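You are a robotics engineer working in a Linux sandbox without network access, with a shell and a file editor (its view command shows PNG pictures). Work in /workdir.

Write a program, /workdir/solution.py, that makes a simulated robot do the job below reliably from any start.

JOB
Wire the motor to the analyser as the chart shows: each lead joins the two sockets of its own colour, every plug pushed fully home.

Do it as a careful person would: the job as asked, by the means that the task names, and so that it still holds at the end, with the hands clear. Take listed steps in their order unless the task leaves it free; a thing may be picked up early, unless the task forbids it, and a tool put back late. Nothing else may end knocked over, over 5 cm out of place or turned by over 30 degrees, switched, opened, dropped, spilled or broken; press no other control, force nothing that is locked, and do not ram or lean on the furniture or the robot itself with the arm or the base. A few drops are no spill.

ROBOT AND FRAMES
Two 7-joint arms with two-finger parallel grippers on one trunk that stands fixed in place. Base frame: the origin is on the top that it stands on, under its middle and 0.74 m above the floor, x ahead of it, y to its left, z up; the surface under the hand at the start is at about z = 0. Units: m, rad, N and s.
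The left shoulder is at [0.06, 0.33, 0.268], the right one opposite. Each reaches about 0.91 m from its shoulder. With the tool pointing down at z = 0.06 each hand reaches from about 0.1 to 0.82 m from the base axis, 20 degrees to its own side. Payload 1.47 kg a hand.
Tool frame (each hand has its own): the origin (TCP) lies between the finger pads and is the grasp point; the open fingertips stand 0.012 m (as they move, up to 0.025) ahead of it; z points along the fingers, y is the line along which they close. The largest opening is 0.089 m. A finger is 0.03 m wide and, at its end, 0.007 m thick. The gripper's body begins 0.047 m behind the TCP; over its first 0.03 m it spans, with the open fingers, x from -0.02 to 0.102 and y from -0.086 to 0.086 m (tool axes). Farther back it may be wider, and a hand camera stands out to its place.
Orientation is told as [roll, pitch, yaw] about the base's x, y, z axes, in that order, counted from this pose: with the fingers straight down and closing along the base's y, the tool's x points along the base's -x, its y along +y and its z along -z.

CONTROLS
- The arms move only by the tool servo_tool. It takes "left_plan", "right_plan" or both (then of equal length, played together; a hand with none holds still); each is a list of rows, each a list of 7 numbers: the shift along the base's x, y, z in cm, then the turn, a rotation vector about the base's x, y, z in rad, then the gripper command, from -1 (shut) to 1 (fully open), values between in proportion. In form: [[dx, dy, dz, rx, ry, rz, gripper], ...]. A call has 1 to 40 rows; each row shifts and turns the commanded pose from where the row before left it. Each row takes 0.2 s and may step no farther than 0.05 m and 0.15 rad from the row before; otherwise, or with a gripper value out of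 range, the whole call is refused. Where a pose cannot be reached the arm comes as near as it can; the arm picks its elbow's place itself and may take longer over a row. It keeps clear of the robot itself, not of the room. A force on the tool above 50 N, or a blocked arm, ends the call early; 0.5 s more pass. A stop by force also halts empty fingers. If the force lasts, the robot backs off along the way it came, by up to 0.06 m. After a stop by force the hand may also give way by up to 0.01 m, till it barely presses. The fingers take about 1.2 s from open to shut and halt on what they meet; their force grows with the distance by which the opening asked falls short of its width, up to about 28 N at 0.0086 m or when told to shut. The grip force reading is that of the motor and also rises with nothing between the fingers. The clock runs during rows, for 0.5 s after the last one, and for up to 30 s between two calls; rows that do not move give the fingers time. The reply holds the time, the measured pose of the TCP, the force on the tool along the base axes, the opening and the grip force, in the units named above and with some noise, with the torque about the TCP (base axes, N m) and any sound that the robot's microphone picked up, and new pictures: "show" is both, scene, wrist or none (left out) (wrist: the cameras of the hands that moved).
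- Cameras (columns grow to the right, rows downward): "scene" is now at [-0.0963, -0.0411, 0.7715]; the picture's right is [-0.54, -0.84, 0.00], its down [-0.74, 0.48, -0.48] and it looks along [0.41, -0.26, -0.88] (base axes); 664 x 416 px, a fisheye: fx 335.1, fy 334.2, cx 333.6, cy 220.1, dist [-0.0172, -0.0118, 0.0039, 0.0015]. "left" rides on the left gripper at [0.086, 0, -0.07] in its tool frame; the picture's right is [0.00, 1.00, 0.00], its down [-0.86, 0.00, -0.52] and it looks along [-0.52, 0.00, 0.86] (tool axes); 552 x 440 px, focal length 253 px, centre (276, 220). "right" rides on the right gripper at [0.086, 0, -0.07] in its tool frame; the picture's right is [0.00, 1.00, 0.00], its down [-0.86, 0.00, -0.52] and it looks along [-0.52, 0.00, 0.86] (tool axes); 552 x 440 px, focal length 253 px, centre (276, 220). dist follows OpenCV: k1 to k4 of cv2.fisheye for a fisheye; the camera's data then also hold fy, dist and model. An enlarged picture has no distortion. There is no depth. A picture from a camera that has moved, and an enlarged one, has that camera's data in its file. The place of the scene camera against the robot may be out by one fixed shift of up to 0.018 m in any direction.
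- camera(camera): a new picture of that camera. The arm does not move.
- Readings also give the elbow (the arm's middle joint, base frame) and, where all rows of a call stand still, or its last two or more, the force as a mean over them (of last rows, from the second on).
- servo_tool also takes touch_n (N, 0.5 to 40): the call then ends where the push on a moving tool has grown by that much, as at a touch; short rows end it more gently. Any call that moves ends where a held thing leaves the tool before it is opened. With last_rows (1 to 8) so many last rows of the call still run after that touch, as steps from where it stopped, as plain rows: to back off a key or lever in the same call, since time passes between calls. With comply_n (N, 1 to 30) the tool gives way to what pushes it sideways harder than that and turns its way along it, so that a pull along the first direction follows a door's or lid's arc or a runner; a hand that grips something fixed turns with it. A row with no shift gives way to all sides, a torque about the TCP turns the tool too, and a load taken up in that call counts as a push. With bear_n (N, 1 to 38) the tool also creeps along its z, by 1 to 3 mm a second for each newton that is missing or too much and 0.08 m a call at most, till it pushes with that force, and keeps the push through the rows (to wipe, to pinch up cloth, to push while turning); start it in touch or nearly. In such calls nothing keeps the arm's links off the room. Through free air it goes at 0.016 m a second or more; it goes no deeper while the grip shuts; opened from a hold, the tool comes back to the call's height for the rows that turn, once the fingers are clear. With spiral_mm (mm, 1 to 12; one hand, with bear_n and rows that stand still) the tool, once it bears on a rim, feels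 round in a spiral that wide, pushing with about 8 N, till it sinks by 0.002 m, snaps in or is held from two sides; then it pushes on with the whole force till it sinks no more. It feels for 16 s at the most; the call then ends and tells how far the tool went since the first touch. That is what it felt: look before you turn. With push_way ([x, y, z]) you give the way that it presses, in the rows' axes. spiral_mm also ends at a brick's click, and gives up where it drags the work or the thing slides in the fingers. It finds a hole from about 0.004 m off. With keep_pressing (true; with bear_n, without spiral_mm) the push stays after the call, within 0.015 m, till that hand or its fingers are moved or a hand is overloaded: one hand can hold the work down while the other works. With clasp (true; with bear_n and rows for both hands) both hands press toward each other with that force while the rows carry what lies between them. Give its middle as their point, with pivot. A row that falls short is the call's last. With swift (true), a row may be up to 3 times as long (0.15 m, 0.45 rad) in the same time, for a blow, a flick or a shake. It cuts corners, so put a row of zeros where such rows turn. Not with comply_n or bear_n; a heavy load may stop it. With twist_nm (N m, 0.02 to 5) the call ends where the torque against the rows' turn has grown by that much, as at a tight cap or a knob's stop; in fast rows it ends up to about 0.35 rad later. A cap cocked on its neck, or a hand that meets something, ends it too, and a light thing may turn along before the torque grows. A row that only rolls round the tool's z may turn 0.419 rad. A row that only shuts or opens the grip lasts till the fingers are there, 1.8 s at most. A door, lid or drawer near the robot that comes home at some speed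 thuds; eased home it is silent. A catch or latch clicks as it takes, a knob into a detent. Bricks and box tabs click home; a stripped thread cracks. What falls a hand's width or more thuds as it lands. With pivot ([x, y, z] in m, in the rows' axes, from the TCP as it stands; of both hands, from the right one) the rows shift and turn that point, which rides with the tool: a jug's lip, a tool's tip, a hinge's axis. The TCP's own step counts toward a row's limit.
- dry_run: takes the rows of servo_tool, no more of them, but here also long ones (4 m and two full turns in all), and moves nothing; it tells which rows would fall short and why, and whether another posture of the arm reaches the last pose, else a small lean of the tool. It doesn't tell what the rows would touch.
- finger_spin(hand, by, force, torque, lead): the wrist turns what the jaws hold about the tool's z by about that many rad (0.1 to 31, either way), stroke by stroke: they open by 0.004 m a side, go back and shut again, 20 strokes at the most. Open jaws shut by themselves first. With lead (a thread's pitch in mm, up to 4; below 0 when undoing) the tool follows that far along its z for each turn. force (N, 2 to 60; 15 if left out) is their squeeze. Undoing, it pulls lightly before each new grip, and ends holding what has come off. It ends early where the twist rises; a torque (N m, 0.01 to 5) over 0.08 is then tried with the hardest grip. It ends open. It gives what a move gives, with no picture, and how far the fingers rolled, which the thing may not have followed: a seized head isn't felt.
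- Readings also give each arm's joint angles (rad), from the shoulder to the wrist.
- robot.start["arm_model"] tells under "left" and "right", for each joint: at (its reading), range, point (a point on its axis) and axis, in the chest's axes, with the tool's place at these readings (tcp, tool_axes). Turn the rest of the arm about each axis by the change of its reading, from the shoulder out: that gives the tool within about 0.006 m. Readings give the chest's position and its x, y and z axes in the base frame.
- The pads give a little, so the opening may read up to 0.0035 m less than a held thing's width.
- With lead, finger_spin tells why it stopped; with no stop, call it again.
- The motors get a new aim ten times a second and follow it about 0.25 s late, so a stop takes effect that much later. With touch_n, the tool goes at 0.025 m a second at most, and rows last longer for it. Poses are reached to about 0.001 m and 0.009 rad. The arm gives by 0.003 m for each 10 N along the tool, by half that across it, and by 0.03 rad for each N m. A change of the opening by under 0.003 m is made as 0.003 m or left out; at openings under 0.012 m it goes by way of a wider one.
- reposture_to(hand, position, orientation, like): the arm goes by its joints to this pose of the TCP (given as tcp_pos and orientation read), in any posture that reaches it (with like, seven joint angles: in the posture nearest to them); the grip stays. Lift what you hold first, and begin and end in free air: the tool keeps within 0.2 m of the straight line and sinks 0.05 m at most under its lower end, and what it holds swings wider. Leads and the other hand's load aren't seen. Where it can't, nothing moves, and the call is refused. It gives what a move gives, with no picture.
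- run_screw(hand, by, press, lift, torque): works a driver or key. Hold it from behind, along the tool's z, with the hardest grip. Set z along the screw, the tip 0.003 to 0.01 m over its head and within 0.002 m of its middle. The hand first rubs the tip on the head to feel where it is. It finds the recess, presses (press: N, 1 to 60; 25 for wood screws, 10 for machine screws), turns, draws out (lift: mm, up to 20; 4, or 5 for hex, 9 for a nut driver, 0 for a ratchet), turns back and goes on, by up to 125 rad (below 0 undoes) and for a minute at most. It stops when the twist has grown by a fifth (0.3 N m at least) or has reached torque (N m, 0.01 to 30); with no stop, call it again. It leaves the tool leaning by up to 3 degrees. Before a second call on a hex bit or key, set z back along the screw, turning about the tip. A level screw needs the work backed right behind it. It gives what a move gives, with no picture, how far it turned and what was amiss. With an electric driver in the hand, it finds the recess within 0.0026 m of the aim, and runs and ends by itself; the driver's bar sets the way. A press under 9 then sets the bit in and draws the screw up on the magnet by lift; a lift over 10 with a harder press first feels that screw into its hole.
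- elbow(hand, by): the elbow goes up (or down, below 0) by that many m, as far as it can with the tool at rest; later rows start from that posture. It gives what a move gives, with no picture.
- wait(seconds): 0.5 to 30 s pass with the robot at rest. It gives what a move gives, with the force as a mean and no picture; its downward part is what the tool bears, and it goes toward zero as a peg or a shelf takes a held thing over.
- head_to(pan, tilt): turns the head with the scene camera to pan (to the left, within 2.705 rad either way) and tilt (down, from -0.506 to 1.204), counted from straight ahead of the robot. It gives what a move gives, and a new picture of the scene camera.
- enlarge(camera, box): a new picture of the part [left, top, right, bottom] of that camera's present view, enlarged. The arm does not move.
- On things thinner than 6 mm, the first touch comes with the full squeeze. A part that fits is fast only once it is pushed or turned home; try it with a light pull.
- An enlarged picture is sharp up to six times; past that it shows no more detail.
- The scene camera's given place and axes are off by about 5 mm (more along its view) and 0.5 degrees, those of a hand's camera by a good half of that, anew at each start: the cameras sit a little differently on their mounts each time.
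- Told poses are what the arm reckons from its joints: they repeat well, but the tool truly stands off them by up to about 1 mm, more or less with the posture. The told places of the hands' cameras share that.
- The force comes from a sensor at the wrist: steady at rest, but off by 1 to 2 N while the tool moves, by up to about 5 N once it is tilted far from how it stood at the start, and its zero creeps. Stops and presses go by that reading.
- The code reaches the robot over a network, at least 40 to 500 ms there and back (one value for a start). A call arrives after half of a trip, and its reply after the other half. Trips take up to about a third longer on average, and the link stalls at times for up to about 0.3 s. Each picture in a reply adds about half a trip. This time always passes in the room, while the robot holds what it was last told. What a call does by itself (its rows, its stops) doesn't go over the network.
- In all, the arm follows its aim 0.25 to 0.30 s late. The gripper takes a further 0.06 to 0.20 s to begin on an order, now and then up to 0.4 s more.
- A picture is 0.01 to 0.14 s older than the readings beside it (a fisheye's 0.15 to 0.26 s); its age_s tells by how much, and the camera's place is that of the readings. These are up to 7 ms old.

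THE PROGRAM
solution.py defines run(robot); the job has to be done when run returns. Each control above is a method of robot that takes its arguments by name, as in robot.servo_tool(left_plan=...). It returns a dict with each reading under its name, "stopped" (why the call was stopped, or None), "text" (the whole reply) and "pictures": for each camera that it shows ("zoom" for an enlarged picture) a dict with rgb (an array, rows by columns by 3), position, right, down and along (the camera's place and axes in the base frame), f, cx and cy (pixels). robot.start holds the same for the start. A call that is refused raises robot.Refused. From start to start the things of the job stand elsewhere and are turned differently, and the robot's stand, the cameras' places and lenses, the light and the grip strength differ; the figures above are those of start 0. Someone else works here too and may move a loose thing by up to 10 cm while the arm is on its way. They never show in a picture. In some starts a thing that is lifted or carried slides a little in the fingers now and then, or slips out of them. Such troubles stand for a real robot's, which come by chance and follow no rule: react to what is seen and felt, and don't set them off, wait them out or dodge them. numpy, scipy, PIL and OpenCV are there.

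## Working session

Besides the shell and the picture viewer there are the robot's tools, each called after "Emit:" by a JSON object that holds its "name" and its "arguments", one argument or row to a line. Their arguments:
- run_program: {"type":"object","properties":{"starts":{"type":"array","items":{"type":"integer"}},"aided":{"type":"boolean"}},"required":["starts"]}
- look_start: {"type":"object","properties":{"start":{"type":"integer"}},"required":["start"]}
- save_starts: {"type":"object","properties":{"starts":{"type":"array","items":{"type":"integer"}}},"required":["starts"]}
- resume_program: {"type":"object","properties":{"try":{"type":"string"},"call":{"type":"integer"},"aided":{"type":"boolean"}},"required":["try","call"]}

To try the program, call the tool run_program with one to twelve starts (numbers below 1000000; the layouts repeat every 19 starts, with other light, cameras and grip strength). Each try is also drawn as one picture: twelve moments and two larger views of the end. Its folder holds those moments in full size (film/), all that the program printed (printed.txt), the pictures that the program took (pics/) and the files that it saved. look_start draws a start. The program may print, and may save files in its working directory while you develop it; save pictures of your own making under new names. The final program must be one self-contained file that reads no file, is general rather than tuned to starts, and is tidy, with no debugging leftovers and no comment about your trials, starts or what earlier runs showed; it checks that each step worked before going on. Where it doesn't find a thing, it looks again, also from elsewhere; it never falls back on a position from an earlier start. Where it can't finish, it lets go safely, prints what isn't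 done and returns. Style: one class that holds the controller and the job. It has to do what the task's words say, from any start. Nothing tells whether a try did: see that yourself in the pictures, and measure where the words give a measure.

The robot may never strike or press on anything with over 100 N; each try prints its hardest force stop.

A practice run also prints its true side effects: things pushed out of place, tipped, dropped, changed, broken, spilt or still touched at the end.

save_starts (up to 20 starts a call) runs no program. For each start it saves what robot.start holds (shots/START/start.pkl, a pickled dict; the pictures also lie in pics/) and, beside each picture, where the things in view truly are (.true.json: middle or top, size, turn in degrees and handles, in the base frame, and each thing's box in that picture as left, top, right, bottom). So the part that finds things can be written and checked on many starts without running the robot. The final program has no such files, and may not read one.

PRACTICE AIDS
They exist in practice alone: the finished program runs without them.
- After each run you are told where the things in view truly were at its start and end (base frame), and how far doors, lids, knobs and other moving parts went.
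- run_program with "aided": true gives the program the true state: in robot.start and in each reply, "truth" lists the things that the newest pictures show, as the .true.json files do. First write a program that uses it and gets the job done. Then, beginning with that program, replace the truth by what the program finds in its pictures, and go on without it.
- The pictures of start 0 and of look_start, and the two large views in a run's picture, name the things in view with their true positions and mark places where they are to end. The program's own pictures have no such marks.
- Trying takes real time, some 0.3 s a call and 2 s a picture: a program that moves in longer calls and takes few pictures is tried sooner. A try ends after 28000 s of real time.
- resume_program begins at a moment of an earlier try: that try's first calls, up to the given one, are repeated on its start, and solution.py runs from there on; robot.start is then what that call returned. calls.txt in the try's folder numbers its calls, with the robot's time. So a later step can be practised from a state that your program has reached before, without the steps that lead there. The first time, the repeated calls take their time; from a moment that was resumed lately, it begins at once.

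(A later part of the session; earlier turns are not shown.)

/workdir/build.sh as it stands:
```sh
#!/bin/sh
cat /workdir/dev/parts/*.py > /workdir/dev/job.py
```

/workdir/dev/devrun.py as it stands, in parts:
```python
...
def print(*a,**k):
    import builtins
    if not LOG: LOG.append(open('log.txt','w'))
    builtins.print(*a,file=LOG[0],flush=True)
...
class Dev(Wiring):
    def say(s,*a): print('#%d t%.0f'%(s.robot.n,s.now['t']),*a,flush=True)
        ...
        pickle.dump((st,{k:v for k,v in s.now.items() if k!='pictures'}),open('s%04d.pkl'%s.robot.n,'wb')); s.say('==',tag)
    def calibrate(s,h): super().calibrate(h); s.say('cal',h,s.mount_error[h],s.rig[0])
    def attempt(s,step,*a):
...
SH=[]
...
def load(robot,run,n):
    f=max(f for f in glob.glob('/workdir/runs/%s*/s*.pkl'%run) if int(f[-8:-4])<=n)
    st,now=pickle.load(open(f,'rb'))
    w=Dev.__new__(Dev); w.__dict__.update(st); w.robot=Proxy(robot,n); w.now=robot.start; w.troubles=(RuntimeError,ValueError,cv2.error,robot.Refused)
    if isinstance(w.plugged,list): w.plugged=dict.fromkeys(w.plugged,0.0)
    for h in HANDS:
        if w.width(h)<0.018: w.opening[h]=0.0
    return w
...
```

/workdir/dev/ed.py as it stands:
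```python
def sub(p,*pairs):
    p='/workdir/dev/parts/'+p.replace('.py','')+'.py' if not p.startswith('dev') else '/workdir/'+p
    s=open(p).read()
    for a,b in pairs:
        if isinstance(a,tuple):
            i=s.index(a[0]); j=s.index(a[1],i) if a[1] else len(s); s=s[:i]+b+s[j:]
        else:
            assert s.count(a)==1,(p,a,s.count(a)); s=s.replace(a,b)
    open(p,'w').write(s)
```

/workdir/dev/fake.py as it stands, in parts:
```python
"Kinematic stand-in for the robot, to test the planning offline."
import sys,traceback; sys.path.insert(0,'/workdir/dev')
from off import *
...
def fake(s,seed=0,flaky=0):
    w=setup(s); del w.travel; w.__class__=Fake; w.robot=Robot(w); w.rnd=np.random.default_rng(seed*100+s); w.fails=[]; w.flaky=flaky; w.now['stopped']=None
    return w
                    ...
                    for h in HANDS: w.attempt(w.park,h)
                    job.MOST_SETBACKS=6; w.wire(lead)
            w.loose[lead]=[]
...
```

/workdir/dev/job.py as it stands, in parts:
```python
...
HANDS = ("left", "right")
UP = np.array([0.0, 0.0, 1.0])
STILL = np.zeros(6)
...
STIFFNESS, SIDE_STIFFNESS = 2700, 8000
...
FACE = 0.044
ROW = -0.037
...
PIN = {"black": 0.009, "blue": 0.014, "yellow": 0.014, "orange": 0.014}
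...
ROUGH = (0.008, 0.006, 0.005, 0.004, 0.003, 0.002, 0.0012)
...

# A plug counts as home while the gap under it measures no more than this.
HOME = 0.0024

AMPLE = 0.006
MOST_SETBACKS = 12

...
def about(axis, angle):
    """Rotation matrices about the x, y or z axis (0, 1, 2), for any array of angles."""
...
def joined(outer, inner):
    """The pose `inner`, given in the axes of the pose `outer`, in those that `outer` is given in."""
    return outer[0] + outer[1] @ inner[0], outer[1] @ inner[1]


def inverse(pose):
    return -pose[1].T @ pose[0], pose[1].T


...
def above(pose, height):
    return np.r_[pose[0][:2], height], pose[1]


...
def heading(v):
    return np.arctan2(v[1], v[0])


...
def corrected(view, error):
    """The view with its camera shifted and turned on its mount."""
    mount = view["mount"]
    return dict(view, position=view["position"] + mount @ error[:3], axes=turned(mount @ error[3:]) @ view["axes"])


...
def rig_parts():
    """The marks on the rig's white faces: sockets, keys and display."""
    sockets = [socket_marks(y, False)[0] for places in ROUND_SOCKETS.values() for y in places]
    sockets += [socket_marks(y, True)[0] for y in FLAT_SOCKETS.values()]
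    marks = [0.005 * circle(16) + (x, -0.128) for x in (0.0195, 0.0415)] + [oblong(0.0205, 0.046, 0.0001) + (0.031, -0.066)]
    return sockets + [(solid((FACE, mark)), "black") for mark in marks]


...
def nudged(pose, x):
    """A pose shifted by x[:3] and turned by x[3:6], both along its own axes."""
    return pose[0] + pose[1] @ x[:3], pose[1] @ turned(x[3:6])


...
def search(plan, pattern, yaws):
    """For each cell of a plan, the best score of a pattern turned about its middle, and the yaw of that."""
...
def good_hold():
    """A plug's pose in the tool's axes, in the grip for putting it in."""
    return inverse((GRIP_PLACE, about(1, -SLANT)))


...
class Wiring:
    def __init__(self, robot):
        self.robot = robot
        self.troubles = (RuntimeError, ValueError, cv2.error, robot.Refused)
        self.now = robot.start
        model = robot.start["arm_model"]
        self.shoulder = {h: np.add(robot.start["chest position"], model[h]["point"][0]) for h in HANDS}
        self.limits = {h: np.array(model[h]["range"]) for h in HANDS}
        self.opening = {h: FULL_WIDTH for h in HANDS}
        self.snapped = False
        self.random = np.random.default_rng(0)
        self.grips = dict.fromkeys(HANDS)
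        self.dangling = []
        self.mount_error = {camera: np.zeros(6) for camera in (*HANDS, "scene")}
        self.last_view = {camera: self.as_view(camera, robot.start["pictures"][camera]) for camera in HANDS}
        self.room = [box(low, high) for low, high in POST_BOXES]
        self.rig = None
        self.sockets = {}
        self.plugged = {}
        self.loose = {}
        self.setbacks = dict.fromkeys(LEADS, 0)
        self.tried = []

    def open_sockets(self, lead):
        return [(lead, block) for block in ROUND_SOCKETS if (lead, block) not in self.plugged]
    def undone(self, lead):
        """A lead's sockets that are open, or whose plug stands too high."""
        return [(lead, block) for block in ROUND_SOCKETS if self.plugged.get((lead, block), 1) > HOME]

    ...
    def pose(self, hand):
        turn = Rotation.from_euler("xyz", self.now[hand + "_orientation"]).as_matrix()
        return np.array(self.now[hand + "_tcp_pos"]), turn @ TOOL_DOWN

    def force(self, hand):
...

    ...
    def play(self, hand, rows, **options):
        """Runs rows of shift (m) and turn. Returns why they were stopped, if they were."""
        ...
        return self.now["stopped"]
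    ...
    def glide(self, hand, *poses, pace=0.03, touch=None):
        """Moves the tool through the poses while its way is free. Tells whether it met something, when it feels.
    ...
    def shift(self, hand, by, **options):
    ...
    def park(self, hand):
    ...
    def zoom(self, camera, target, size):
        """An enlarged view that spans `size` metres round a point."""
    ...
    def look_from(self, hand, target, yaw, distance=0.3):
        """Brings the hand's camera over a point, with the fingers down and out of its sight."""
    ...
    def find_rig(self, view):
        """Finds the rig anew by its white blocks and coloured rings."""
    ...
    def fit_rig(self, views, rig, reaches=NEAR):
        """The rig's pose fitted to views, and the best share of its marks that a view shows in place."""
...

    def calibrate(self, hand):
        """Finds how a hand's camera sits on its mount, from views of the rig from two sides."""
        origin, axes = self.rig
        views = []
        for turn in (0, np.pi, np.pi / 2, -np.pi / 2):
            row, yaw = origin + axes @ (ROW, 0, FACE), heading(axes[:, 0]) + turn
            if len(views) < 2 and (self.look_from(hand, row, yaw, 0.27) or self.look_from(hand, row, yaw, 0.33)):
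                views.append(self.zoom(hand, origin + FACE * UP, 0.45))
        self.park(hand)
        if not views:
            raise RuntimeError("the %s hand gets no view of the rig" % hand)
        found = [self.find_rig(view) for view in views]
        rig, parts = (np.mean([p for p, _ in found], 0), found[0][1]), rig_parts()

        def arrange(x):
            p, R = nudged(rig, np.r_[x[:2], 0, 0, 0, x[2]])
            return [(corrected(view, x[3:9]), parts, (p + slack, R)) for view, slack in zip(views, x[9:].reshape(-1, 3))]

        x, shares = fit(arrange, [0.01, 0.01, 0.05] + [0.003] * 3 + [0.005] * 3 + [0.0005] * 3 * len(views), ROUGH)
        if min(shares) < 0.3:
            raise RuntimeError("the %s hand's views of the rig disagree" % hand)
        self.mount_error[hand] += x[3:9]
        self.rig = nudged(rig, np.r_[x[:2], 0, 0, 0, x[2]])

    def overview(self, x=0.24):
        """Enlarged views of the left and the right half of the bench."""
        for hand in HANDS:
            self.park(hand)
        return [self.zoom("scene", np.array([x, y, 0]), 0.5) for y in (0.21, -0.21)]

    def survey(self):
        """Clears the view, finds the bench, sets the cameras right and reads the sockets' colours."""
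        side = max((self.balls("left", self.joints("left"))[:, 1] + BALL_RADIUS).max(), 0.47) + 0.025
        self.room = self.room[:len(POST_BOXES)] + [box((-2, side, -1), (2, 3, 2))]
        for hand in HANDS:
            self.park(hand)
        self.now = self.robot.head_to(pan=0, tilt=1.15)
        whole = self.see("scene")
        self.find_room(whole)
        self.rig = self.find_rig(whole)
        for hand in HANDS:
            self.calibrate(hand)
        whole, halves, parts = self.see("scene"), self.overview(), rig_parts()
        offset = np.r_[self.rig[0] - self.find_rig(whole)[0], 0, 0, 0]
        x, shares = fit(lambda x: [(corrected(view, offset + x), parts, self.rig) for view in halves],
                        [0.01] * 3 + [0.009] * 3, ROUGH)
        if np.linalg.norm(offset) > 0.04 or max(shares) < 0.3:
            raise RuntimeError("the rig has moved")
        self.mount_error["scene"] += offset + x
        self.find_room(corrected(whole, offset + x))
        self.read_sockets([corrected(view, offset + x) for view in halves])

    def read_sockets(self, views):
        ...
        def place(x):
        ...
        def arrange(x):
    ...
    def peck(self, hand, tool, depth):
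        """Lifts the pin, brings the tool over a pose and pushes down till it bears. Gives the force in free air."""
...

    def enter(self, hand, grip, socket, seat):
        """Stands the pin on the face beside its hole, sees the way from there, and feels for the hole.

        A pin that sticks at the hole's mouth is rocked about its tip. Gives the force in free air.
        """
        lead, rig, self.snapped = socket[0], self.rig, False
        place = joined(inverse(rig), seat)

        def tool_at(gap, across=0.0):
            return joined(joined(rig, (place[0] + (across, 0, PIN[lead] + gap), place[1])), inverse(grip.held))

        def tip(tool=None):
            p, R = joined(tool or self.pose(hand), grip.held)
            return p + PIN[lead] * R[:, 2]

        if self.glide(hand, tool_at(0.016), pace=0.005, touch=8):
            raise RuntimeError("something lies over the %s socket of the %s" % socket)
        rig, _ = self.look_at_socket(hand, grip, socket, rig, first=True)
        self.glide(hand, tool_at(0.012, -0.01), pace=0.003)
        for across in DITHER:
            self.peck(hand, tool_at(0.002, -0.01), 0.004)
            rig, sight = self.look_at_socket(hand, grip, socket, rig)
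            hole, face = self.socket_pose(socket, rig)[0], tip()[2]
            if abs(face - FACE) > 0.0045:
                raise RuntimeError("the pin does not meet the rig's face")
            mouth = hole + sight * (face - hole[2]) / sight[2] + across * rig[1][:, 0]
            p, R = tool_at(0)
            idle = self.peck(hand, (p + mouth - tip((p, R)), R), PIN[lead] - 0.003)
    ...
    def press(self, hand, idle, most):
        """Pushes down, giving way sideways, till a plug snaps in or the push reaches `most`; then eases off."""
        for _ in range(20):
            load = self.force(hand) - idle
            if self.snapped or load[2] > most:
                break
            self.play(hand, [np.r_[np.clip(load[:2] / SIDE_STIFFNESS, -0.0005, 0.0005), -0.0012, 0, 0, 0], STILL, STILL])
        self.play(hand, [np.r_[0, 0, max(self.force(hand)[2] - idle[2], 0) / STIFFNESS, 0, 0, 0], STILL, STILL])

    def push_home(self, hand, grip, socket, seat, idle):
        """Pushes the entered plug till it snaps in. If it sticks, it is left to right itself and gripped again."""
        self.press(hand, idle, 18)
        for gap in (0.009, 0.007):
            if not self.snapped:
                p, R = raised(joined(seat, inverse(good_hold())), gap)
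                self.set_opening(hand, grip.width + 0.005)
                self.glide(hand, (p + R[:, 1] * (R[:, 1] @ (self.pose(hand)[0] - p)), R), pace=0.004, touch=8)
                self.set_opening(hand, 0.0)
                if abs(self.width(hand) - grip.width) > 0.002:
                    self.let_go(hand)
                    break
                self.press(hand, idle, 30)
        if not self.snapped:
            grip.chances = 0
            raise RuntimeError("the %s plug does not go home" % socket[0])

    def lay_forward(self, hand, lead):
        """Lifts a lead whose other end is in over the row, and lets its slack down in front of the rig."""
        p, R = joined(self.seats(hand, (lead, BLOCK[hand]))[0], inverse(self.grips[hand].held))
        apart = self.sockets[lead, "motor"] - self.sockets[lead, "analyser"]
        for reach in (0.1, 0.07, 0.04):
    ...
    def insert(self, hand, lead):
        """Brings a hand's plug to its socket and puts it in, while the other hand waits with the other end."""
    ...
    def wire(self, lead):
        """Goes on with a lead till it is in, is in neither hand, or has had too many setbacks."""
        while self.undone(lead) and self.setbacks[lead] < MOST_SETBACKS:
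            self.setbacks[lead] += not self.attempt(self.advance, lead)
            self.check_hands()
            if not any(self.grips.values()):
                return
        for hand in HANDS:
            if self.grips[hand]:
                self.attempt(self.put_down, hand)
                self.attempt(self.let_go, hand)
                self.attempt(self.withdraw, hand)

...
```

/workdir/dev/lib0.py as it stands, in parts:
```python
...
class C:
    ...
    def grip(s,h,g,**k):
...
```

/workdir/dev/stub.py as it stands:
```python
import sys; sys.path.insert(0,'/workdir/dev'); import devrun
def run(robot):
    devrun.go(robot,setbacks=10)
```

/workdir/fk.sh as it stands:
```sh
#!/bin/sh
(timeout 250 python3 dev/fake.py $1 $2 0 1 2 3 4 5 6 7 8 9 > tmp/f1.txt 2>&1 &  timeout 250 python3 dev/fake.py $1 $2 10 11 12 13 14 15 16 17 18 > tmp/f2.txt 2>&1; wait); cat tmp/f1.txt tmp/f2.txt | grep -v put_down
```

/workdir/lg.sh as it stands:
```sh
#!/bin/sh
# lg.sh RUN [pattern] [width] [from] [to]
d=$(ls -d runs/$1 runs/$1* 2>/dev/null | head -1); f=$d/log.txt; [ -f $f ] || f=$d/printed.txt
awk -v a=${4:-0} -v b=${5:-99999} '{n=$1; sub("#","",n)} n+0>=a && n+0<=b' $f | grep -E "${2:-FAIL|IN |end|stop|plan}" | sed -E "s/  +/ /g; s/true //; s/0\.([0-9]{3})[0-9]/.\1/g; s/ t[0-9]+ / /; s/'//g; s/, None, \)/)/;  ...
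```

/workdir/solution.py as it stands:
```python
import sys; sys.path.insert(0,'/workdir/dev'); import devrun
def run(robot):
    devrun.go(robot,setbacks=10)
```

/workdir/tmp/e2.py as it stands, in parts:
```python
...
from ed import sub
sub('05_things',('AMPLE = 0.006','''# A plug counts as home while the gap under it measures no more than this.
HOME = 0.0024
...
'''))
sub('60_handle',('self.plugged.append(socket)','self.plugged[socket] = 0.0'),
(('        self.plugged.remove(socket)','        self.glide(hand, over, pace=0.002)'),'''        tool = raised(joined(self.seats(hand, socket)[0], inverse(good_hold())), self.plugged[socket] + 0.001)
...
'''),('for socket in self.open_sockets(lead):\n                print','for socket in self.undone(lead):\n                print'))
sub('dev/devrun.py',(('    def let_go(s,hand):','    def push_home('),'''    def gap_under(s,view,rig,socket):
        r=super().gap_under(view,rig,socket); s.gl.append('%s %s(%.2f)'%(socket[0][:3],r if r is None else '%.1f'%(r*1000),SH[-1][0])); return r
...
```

```bash
cd /workdir; python3 fl.py 4 0.7 057_start80:800 057_start80:822 057_start80:851 057_start80:864 057_start80:1100 057_start80:1131 057_start80:1296 057_start80:1309; ./lg.sh 057_start80 "." 200 784 851
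```

```text
#789 == blue
#799 look [-11.5 0.1 30.5] b37.6 err [-0.1 -0.7 0.4] yaw15 tilt89 z15.4 way [25.9 -0.6] blind [-1.2 -0.3] [0.27 0.6 0.74 0.99 0.28]
#809 peck [-0.4 -0.3 -2.4]
#810 look [-11.1 0.1 30.9] b36.1 err [-0.7 -0.2 0. ] yaw15 tilt88 z0.0 way [10.3 0.1] blind [10.9 0.4] [0.13 0.29 0.63 0.65 0.24]
#823 peck [ 0.2 0.3 -8.5]
#830 press 13 False z0 80.5 0.0:-1,-1,3 0.0:-1,-1,6 0.0:-1,0,8 -0.8:-1,-0,11 -1.1:-2,-1,13 -1.6:-2,-1,15 -1.3,2,0
#839 press 18 False z0 79.2 0.0,0,3 -0.1:-0,-0,9 -0.1,-1,11 -0.2:-1,0,14 -1.5:-0,-1,14 -1.8:-1,-0,16 -2.0:-2,-1,19 -1.5,2,1
 #849 [heard: snap]
#850 press 30 True z0 84.3 0.0:-0,-1,3 0.0:-1,-1,6 0.0:-2,-2,9 0.0:-1,-0,10 -0.8:-2,-1,14 -1.2:-2,-1,15 -1.9:-1,-1,16 -0.5,1,4
#851 IN (blue, analyser) | err [-0.1 0. -4. ] yaw16 tilt89
```

View /workdir/tmp/m.png

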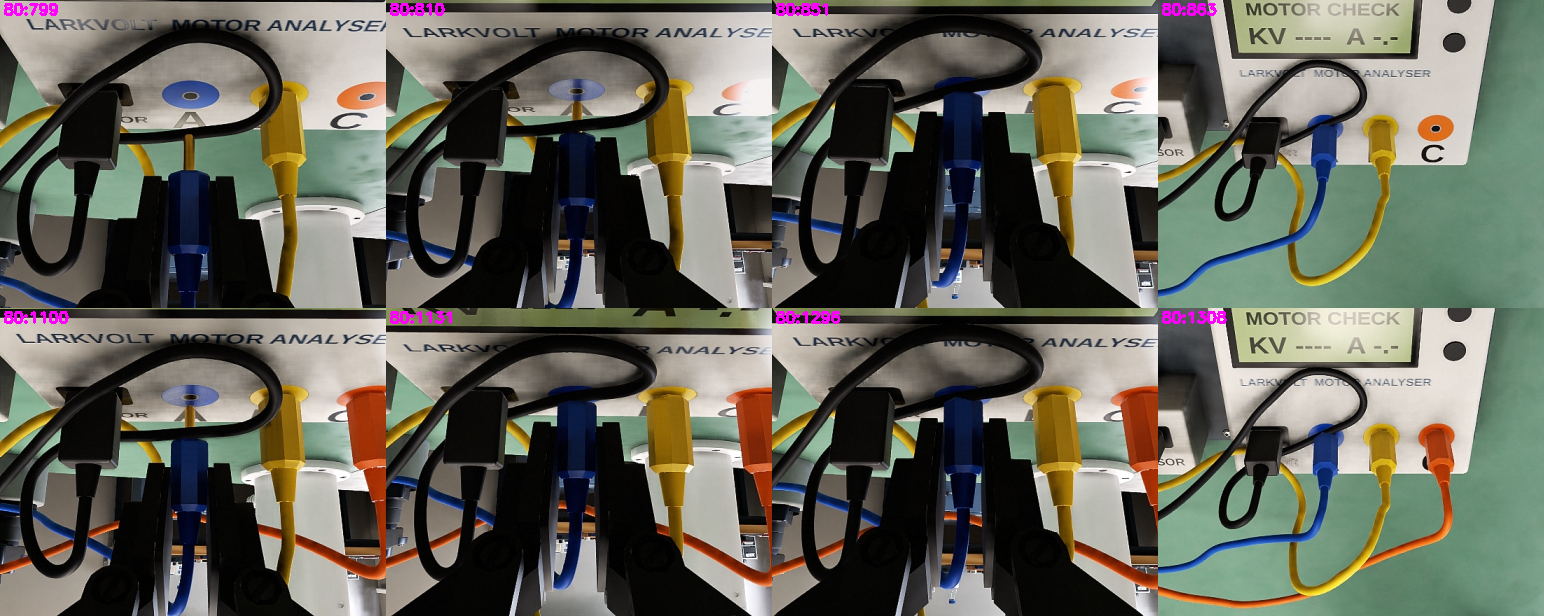

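```bash
cd /workdir; cat > snaps.py <<'E'
import glob,re,sys,numpy as np
rows=[]
for f in sorted(glob.glob('runs/0[4-9]*/log.txt')):
    L=open(f).read().split('\n'); last=None
    for l in L:
        if re.search(r'press \d+ True',l):
            z=[(float(a),float(b)) for a,b in re.findall(r'(-?[\d.]+):-?\d+,-?\d+,(-?\d+)',l)]
            if len(z)>2: last=z
        if ' IN ' in l and last:
            e=re.search(r'err \[(.*?)\]',l); ez=float(e.group(1).split()[2]) if e else np.nan
            rows.append((f[5:-8],l.split()[0],l.split()[3],last[-3][0]-last[-2][0],last[-1][0]-last[-2][0],last[-2][1],last[-1][1],ez)); last=None
a=np.array([r[3:] for r in rows]); print(len(a),np.percentile(a[:,0],[1,5,50,95]),np.percentile(a[:,1],[5,50,95,98]))
for r in rows:
    if r[4]>0.25 or r[3]<1.4 or r[7]<-1.9: print(r[0],r[1],r[2],'drop %.1f rise %.1f load %.0f %.0f err %.1f'%r[3:])
E
python3 snaps.py
```

```text
247 [0.4  1.13 3.3  4.1 ] [0.  0.  0.1 0.5]
043_start41 #771 ('orange', drop 0.5 rise 0.5 load 16 -0 err -2.0
048_start61 #415 ('black', drop 0.6 rise 0.0 load 8 3 err -1.5
048_start61 #837 ('orange', drop 3.0 rise 0.0 load 8 -1 err -2.0
048_start62 #185 ('yellow', drop 2.6 rise 0.0 load 8 3 err -2.0
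050_start58 #383 ('black', drop 1.3 rise 0.0 load 8 -0 err -1.5
050_start64 #162 ('yellow', drop 2.9 rise 0.0 load 8 -0 err -2.0
050_start64 #609 ('black', drop 0.5 rise 0.0 load 13 0 err -1.5
050_start68 #205 ('yellow', drop 0.8 rise 0.0 load 8 -1 err -1.0
050_start70 #606 ('black', drop 0.4 rise 0.1 load 14 2 err -1.5
050_start70 #836 ('black', drop 1.3 rise 0.5 load 29 3 err -1.5
050_start70 #984 ('orange', drop 0.3 rise 0.2 load 17 2 err -1.0
054_start63 #433 ('black', drop 1.2 rise 0.1 load 11 0 err -0.5
054_start63 #762 ('orange', drop 0.4 rise 0.1 load 8 -1 err -2.0
054_start65 #1133 ('orange', drop 1.0 rise 0.0 load 9 0 err -1.0
055_start65 #530 ('yellow', drop 3.2 rise 0.0 load 8 0 err -2.0
057_start79 #1129 ('orange', drop 1.0 rise 0.1 load 8 1 err -1.0
057_start80 #851 ('blue', drop 0.7 rise 1.4 load 16 4 err -4.0
057_start80 #1131 ('blue', drop 1.4 rise 1.6 load 19 3 err -4.0
057_start80 #1209 ('blue', drop 0.4 rise 1.7 load 18 4 err -4.0
057_start80 #1296 ('blue', drop 1.1 rise 0.6 load 15 0 err -2.0
057_start83 #221 ('black', drop 1.0 rise -0.1 load 8 -0 err -0.5
```

```bash
cd /workdir; ./lg.sh 057_start76 "look|CAUGHT|FAIL|peck" 160 600 700; ./lg.sh 057_start80 "look|CAUGHT|FAIL|peck" 160 320 360;  ./lg.sh 057_start80 "look|CAUGHT|FAIL|peck|press" 260 590 670; python3 fl.py 4 0.7 057_start76:650 057_start76:669 057_start80:343 057_start80:352 057_start80:605 057_start80:618 057_start80:640 057_start80:669s
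```

```text
#605 look [-11.3 1.2 29.2] b35.8 err [ 1. -1.7 0.3] yaw-1 tilt88 z17.8 way [35.5 0.9] blind [-0.1 1.3] [0.32 0.37 0.79 0.93 0.73]
#615 peck [ 0.5 -1.2 -1.3]
#616 look [-11.9 1.2 28.9] b38.5 err [ 0.9 -1.3 -0.5] yaw-1 tilt90 z-0.0 way [9.7 1. ] blind [7.5 0.8] [0.24 0.33 0.81 0.85 0.67]
#626 peck [ 0.3 0.2 -1.8]
#658 look [-12.4 -0.4 28.8] b39.8 err [ 1.2 0.4 -0.5] yaw0 tilt86 z16.1 way [30.4 0.9] blind [-2.6 -0.5] [0.48 0.48 0.8 0.95 0.75]
#668 peck [-0.4 1. -2. ]
#669 look [-12.4 0.1 19.2] b38.1 err [ 0.4 -0. 9.2] yaw-1 tilt89 z9.7 way [40.5 -0.7] blind [ 8.8 -2. ] [0.39 0.55 0.82 0.89 0.65]
#669 FAIL the pin does not meet the rigs face [advance, insert, enter]
#684 look [-12.0 0.1 29.5] b35.9 err [-0.4 0.4 -0.2] yaw-1 tilt87 z5.3 way [16.7 0.5] blind [ 0.7 -0.6] [0.35 0.51 0.63 0.61 0.41]
#692 peck [ 0.2 -0.3 -2.1]
#693 look [-11.8 -0.1 29.8] b34.7 err [-0.6 0.2 -0.5] yaw-1 tilt84 z-0.0 way [ 9.7 -0.2] blind [ 7.5 -1.2] [0.35 0.5 0.61 0.57 0.1 ]
#323 CAUGHT right w.013 [-10.8 0.0 31.3] b35.1 | err [-0.4 0.7 0.4] yaw-23 tilt89
#343 FAIL the yellow plug is not seen in the fingers [advance, insert, enter, look_at_socket]
#590 CAUGHT left w.013 [-10.7 0.0 30.8] b35.1 | err [-0.6 1.1 -0.2] yaw59 tilt89
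#609 look [-11.2 -0.9 30.6] b37.2 err [ 0.2 0.6 -0.4] yaw2 tilt90 z15.6 way [29.4 -1.6] blind [-0.8 -1. ] [0.3 0.61 0.87 0.99 0.32]
#615 peck [ 0.3 0. -2. ]
#616 look [-11.6 -0.7 29.9] b39.2 err [ 1.4 1.3 -0.5] yaw2 tilt87 z0.5 way [10.3 0.2] blind [6. 0.5] [0.25 0.44 0.75 0.85 0.28]
#625 peck [ 0.4 -0. -0.8]
#635 press 13 False z0 87.5 0.0:-1,1,4 0.0:-1,1,7 0.0:-1,-0,9 -0.1:-2,1,12 -4.5,0,6 -4.5,1,7 -5.0:-1,0,10 -5.4,2,12 -5.7:-0,1,15 -4.4,-2,1
#643 press 18 False z0 82.9 0.0,0,6 -0.3:-0,-1,9 -0.6:-0,1,10 -1.0:-1,0,13 -1.6:-2,0,16 -1.8:-2,1,19 0.2,-2,2
#665 press 30 False z0 83.7 0.0:-1,0,3 -0.1:-1,1,6 -0.1:-1,2,9 -0.6:-1,2,12 -1.0:-1,2,13 -1.4:-1,4,18 -1.4:-0,2,18 -2.8,2,18 -3.2,2,19 -4.7,2,19 -5.5,2,20 -6.5,2,20 -8.2,0,19 -10.4,1,16 -10.5,1,18 -10.6,2,22 -10.6,0,25 -10.7:-1,1,32 -9.4:-0,0,0
#669 FAIL the blue plug does not go home [advance, insert, push_home]
```

View /workdir/tmp/m.png

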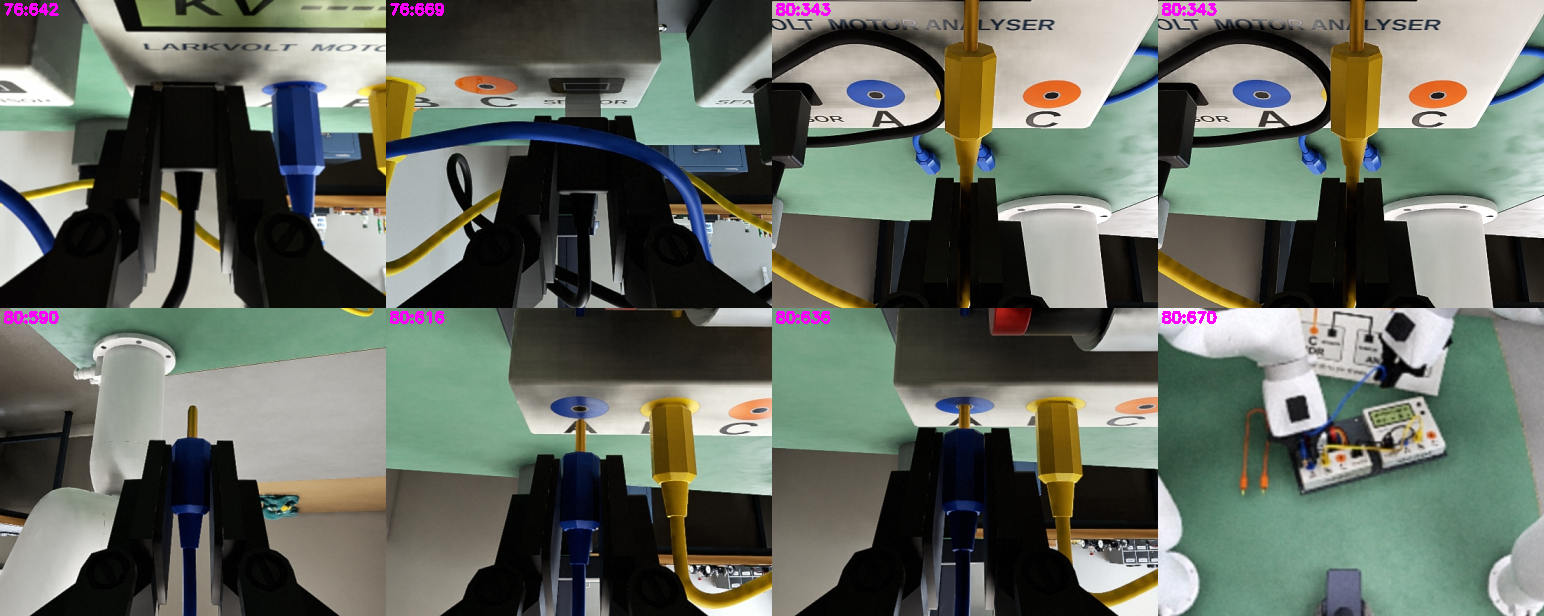

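```bash
cd /workdir; cat > tmp/e.py <<'E'
import sys; sys.path.insert(0,'/workdir/dev')
from ed import sub
sub('45_survey',(('    def calibrate(self, hand):','        def arrange(x):'),'''    def calibrate(self, hand):
        """Finds how a hand's camera sits on its mount, from two views of the rig that are free of glare."""
        origin, axes = self.rig
        found = []
        for turn in np.pi * np.array([0, 1, 0.5, -0.5, 0.75, -0.75]):
            row, yaw = origin + axes @ (ROW, 0, FACE), heading(axes[:, 0]) + turn
            if sum(share > 0.4 for _, _, share in found) < 2 and any(self.look_from(hand, row, yaw, far) for far in (0.27, 0.33)):
                view = self.zoom(hand, origin + FACE * UP, 0.45)
                found.append((view, *self.fit_rig([view], self.find_rig(view), ROUGH)))
        self.park(hand)
        found = [find for find in found if find[2] > 0.15]
        if not found:
            raise RuntimeError("the %s hand gets no view of the rig" % hand)
        views, poses, _ = zip(*found)
        rig, parts = (np.mean([p for p, _ in poses], 0) * (1, 1, 0), about(2, heading(poses[0][1][:, 0]))), rig_parts()

'''),('''        if min(shares) < 0.3:
            raise RuntimeError("the %s hand's views of the rig disagree" % hand)
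''','''        if sum(shares) < 0.6 * sum(share for _, _, share in found):
            raise RuntimeError("the %s hand's views of the rig disagree" % hand)
'''),('''        self.rig = nudged(rig, np.r_[x[:2], 0, 0, 0, x[2]])
''','''        self.rig = nudged(rig, np.r_[x[:2], 0, 0, 0, x[2]])
        return [corrected(view, x[3:9]) for view in views]
'''),('''        for hand in HANDS:
            self.calibrate(hand)
''','''        close = [view for hand in HANDS for view in self.calibrate(hand)]
'''),('or max(shares) < 0.3:\n            raise RuntimeError("the rig has moved")','or max(shares) < 0.2:\n            raise RuntimeError("the rig has moved")'),
('self.read_sockets([corrected(view, offset + x) for view in halves])','self.read_sockets(close + [corrected(view, offset + x) for view in halves])'))
sub('05_things',('HOME = 0.0024','HOME = 0.0017'),('''# A plug counts as home''','''# The pin's ways over a socket, in the rig's axes, that sweep a cord off it.
RAKES = [np.array([(0.012, -0.005), (0, 0.006), (-0.03, 0.006)]) * signs for signs in ((1, 1), (-1, -1), (1, -1), (-1, 1))]

# A plug counts as home'''),('MOST_SETBACKS = 12','''
# With so many setbacks a lead is not taken up again; one that is in the hands is given a few more.
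MOST_SETBACKS, MOST_IN_HAND = 12, 16'''))
sub('20_class',('        self.tried = []\n','        self.tried = []\n        self.visits = []\n'))
sub('70_job',('while self.undone(lead) and self.setbacks[lead] < MOST_SETBACKS:','while self.undone(lead) and self.setbacks[lead] < MOST_IN_HAND:'))
sub('60_handle',('''        def tool_at(gap, across=0.0):
            return joined(joined(rig, (place[0] + (across, 0, PIN[lead] + gap), place[1])), inverse(grip.held))
''','''        def tool_at(gap, across=0.0, along=0.0):
            return joined(joined(rig, (place[0] + (across, along, PIN[lead] + gap), place[1])), inverse(grip.held))
'''),('''        self.glide(hand, tool_at(0.012, -0.01), pace=0.003)
''','''        if socket in self.visits:
            self.rake(hand, [tool_at(0.002, *spot) for spot in RAKES[(self.visits.count(socket) - 1) % len(RAKES)]])
            self.glide(hand, tool_at(0.02), pace=0.005)
        self.visits.append(socket)
        self.glide(hand, tool_at(0.004), tool_at(0.004, -0.01), pace=0.002, touch=6)
'''),('''    def enter(self,''','''    def rake(self, hand, way):
        """Sweeps the pin along a way close over the rig's face, to push away a cord that may lie there."""
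        self.glide(hand, above(way[0], self.pose(hand)[0][2]), pace=0.005)
        self.peck(hand, way[0], 0.004)
        height = self.pose(hand)[0][2] + 0.0015
        self.glide(hand, *(above(tool, height) for tool in way), pace=0.002, touch=8)
        self.shift(hand, 0.02 * UP, pace=0.005)

    def enter(self,'''),
('''        """Pushes down, giving way sideways, till a plug snaps in or the push reaches `most`; then eases off."""
''','''        """Pushes down, giving way sideways, till a plug snaps in or the push reaches `most`; then eases off.

        Notes how far the tool springs back then.
        """
'''),('''        self.play(hand, [np.r_[0, 0, max(self.force(hand)[2] - idle[2], 0) / STIFFNESS, 0, 0, 0], STILL, STILL])
''','''        lowest = self.pose(hand)[0][2]
        self.play(hand, [np.r_[0, 0, max(self.force(hand)[2] - idle[2], 0) / STIFFNESS, 0, 0, 0], STILL, STILL])
        self.rebound = self.pose(hand)[0][2] - lowest
'''),('''        self.press(hand, idle, 18)
''','''        if not self.snapped:
            self.press(hand, idle, 18)
'''),('''                    break
                self.press(hand, idle, 30)
''','''                    break
                grip.held = good_hold()
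                self.press(hand, idle, 30)
'''),('''            raise RuntimeError("the %s plug does not go home" % socket[0])
''','''            raise RuntimeError("the %s plug does not go home" % socket[0])
        if self.rebound > 0.00055 and self.visits.count(socket) <= len(RAKES):
            self.shift(hand, 0.025 * UP, pace=0.002)
            grip.chances += 1
            raise RuntimeError("the %s plug springs back from its socket" % socket[0])
'''))
sub('20_class',('        self.snapped = False\n','        self.snapped, self.rebound = False, 0.0\n'))
sub('dev/devrun.py',("def calibrate(s,h): super().calibrate(h); s.say('cal',h,s.mount_error[h],s.rig[0])","def calibrate(s,h): r=super().calibrate(h); s.say('cal',h,s.mount_error[h],s.rig[0],np.round(SH[-1],2)); return r\n    def rake(s,h,way): super().rake(h,way); s.say('RAKED'); s.zoom(h,s.pose(h)[0]-0.04*UP,0.15)"),
("    if isinstance(w.plugged,list)","    w.__dict__.setdefault('visits',[])\n    if isinstance(w.plugged,list)"))
sub('dev/fake.py',('job.MOST_SETBACKS=6;','job.MOST_SETBACKS=job.MOST_IN_HAND=6;'))
E
python3 tmp/e.py && ./build.sh; sed -n '/def enter/,/def lay_forward/p' dev/job.py
```

```text
    def enter(self, hand, grip, socket, seat):
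        """Stands the pin on the face beside its hole, sees the way from there, and feels for the hole.

        A pin that sticks at the hole's mouth is rocked about its tip. Gives the force in free air.
        """
        lead, rig, self.snapped = socket[0], self.rig, False
        place = joined(inverse(rig), seat)

        def tool_at(gap, across=0.0, along=0.0):
            return joined(joined(rig, (place[0] + (across, along, PIN[lead] + gap), place[1])), inverse(grip.held))

        def tip(tool=None):
            p, R = joined(tool or self.pose(hand), grip.held)
            return p + PIN[lead] * R[:, 2]

        if self.glide(hand, tool_at(0.016), pace=0.005, touch=8):
            raise RuntimeError("something lies over the %s socket of the %s" % socket)
        rig, _ = self.look_at_socket(hand, grip, socket, rig, first=True)
        if socket in self.visits:
            self.rake(hand, [tool_at(0.002, *spot) for spot in RAKES[(self.visits.count(socket) - 1) % len(RAKES)]])
            self.glide(hand, tool_at(0.02), pace=0.005)
        self.visits.append(socket)
        self.glide(hand, tool_at(0.004), tool_at(0.004, -0.01), pace=0.002, touch=6)
        for across in DITHER:
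            self.peck(hand, tool_at(0.002, -0.01), 0.004)
            rig, sight = self.look_at_socket(hand, grip, socket, rig)
            hole, face = self.socket_pose(socket, rig)[0], tip()[2]
            if abs(face - FACE) > 0.0045:
                raise RuntimeError("the pin does not meet the rig's face")
            mouth = hole + sight * (face - hole[2]) / sight[2] + across * rig[1][:, 0]
            p, R = tool_at(0)
            idle = self.peck(hand, (p + mouth - tip((p, R)), R), PIN[lead] - 0.003)
            if face - tip()[2] > 0.0008:
                self.press(hand, idle, 13)
            for rock in (0.11, -0.22):
                if 0.0012 < face - tip()[2] < 0.003 and not self.snapped:
                    self.glide(hand, pitched(self.pose(hand), rock, mouth), pace=0.003)
                    self.press(hand, idle, 13)
            if face - tip()[2] > 0.0025:
                self.look_in_hand(hand, lead, grip, self.zoom(hand, hole + 0.02 * UP, 0.12))
                if self.snapped or face - tip()[2] > 0.002:
                    return idle
        raise RuntimeError("the %s plug does not find its socket" % lead)

    def press(self, hand, idle, most):
        """Pushes down, giving way sideways, till a plug snaps in or the push reaches `most`; then eases off.

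        Notes how far the tool springs back then.
        """
        for _ in range(20):
            load = self.force(hand) - idle
            if self.snapped or load[2] > most:
                break
            self.play(hand, [np.r_[np.clip(load[:2] / SIDE_STIFFNESS, -0.0005, 0.0005), -0.0012, 0, 0, 0], STILL, STILL])
        lowest = self.pose(hand)[0][2]
        self.play(hand, [np.r_[0, 0, max(self.force(hand)[2] - idle[2], 0) / STIFFNESS, 0, 0, 0], STILL, STILL])
        self.rebound = self.pose(hand)[0][2] - lowest

    def push_home(self, hand, grip, socket, seat, idle):
        """Pushes the entered plug till it snaps in. If it sticks, it is left to right itself and gripped again."""
        if not self.snapped:
            self.press(hand, idle, 18)
        for gap in (0.009, 0.007):
            if not self.snapped:
                p, R = raised(joined(seat, inverse(good_hold())), gap)
                self.set_opening(hand, grip.width + 0.005)
                self.glide(hand, (p + R[:, 1] * (R[:, 1] @ (self.pose(hand)[0] - p)), R), pace=0.004, touch=8)
                self.set_opening(hand, 0.0)
                if abs(self.width(hand) - grip.width) > 0.002:
                    self.let_go(hand)
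                    break
                grip.held = good_hold()
                self.press(hand, idle, 30)
        if not self.snapped:
            grip.chances = 0
            raise RuntimeError("the %s plug does not go home" % socket[0])
        if self.rebound > 0.00055 and self.visits.count(socket) <= len(RAKES):
            self.shift(hand, 0.025 * UP, pace=0.002)
            grip.chances += 1
            raise RuntimeError("the %s plug springs back from its socket" % socket[0])

    def lay_forward(self, hand, lead):
```

```bash
cd /workdir; ./lg.sh 057_start79 "hanging|close|CAUGHT|FAIL|turning|HANDED|PICK|IN " 170 640 1150; python3 fl.py 5 0.55 057_start79:669 057_start79:680s 057_start79:700 057_start79:755 057_start79:785 057_start79:840 057_start79:870 057_start79:920 057_start79:950 057_start79:1000
```

```text
#669 hanging NONE []
#680 FAIL the orange plug is not seen hanging at the catching place [advance, catch, present]
#694 hanging [14. 50. -5.] tilt27 to59 x80 [0.82 0.8 0.8 ] | err [ 0.6 1. -1.5] yaw121 tilt64
#695 turning -0.60 -> 0.40
#707 hanging [38. 20. -6.] tilt25 to-7 x144 [0.88 0.86 0.87] | err [ 1.3 0.7 -0.8] yaw52 tilt64
#713 close [-0. 0. -0.] [0.88] flat0.00 | err [ 1.3 0.7 -0.8] yaw52 tilt64
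#717 CAUGHT left w.013 [-10.8 0.0 31.3] b35.0 | err [ 0.7 0.9 -1.1] yaw54 tilt90
#732 HANDED right
#746 hanging [56. -9. 41.] tilt22 to-123 x66 [0.91 0.92 0.93] | err [-0.5 -0.8 0.4] yaw104 tilt68
#755 close [ 0. -0. 0.] [0.93] flat0.20 | err [ 1.5 -0.8 0.4] yaw104 tilt67
#759 FAIL the orange plug is caught askew [advance, catch]
#775 HANDED left
#789 hanging [-28. -8. 40.] tilt55 to-36 x167 [0.84 0.88 0.62] | err [ 0.6 0.4 -0.5] yaw125 tilt35
#795 close [0. 0. 0.] [0.9] flat0.01 | err [ 0.6 0.4 -0.5] yaw125 tilt35
#799 CAUGHT left w.012 [-11.5 0.0 30.3] b35.1 | err [ 0.3 0.6 -0.9] yaw120 tilt88
#814 HANDED right
#828 hanging [ 5. 18. 51.] tilt47 to-133 x49 [0.83 0.84 0.79] | err [-1.3 -0.7 0.8] yaw140 tilt43
#841 close [-7.1 1.4 -0.1] [0.8] flat0.40 | err [-1.4 -1.4 0.6] yaw143 tilt42
#845 FAIL the orange plug is caught askew [advance, catch]
#861 HANDED left
#873 hanging [-28. -20. 54.] tilt54 to-45 x168 [0.85 0.85 0.76] | err [ 0.9 1.4 -0.2] yaw147 tilt36
#879 close [0. 0. 0.] [0.82] flat0.00 | err [ 0.9 1.4 -0.2] yaw147 tilt36
#884 CAUGHT left w.012 [-11.2 0.0 30.3] b34.8 | err [0.7 1. 0.2] yaw165 tilt90
#899 HANDED right
#911 hanging [29. 27. 50.] tilt48 to-162 x1 [0.84 0.82 0.73] | err [-1.2 -1.2 1.1] yaw146 tilt42
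#920 close [ 0. -0. 0.] [0.93] flat0.20 | err [ 2.8 -0.2 1.1] yaw147 tilt41
#923 FAIL the orange plug is caught askew [advance, catch]
#939 HANDED left
#953 hanging [ 2. -27. 48.] tilt53 to-12 x179 [0.85 0.85 0.79] | err [0.7 1.3 0.6] yaw203 tilt37
#959 close [0. 0. 0.] [0.82] flat0.00 | err [0.7 1.3 0.6] yaw203 tilt37
#964 CAUGHT left w.012 [-10.4 0.0 31.4] b34.9 | err [0.2 1.6 0.7] yaw210 tilt87
#979 HANDED right
#993 hanging [53. -6. 54.] tilt54 to150 x165 [0.91 0.7 0.92] | err [-0. -1.1 -0. ] yaw129 tilt35
#999 close [-0. 0. 0.] [0.92] flat0.00 | err [-0. -1.1 -0. ] yaw129 tilt35
#1005 CAUGHT right w.014 [-11.2 0.0 30.4] b35.1 | err [ 0.2 -0.6 0.9] yaw131 tilt89
#1076 IN (orange, analyser) | err [-0.1 -1.2 0. ] yaw209 tilt89
#1129 IN (orange, motor) | err [-0.7 -0.2 -1. ] yaw134 tilt90
```

View /workdir/tmp/m.png

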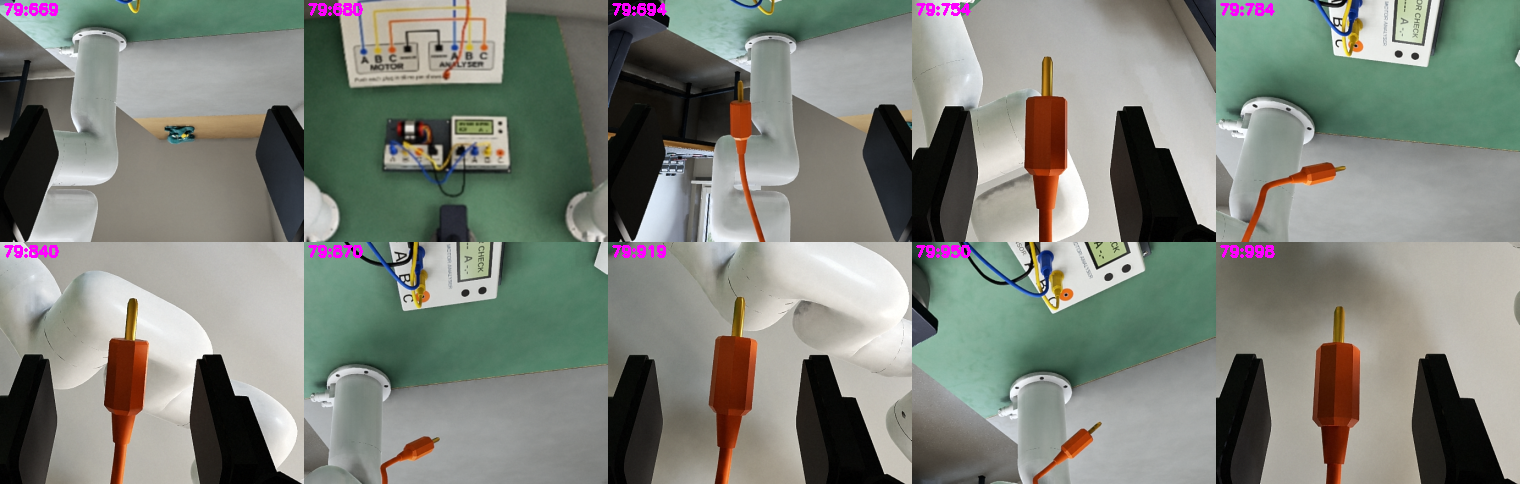

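```bash
cd /workdir; sed -i 's/setbacks=10/setbacks=14/' solution.py dev/stub.py; ./fk.sh 2 0 | grep -v "in 8"; rm -rf runs/00* runs/01* runs/02* runs/03*
```

```text
     1 bla:the black plug is caught ask[catch]
```

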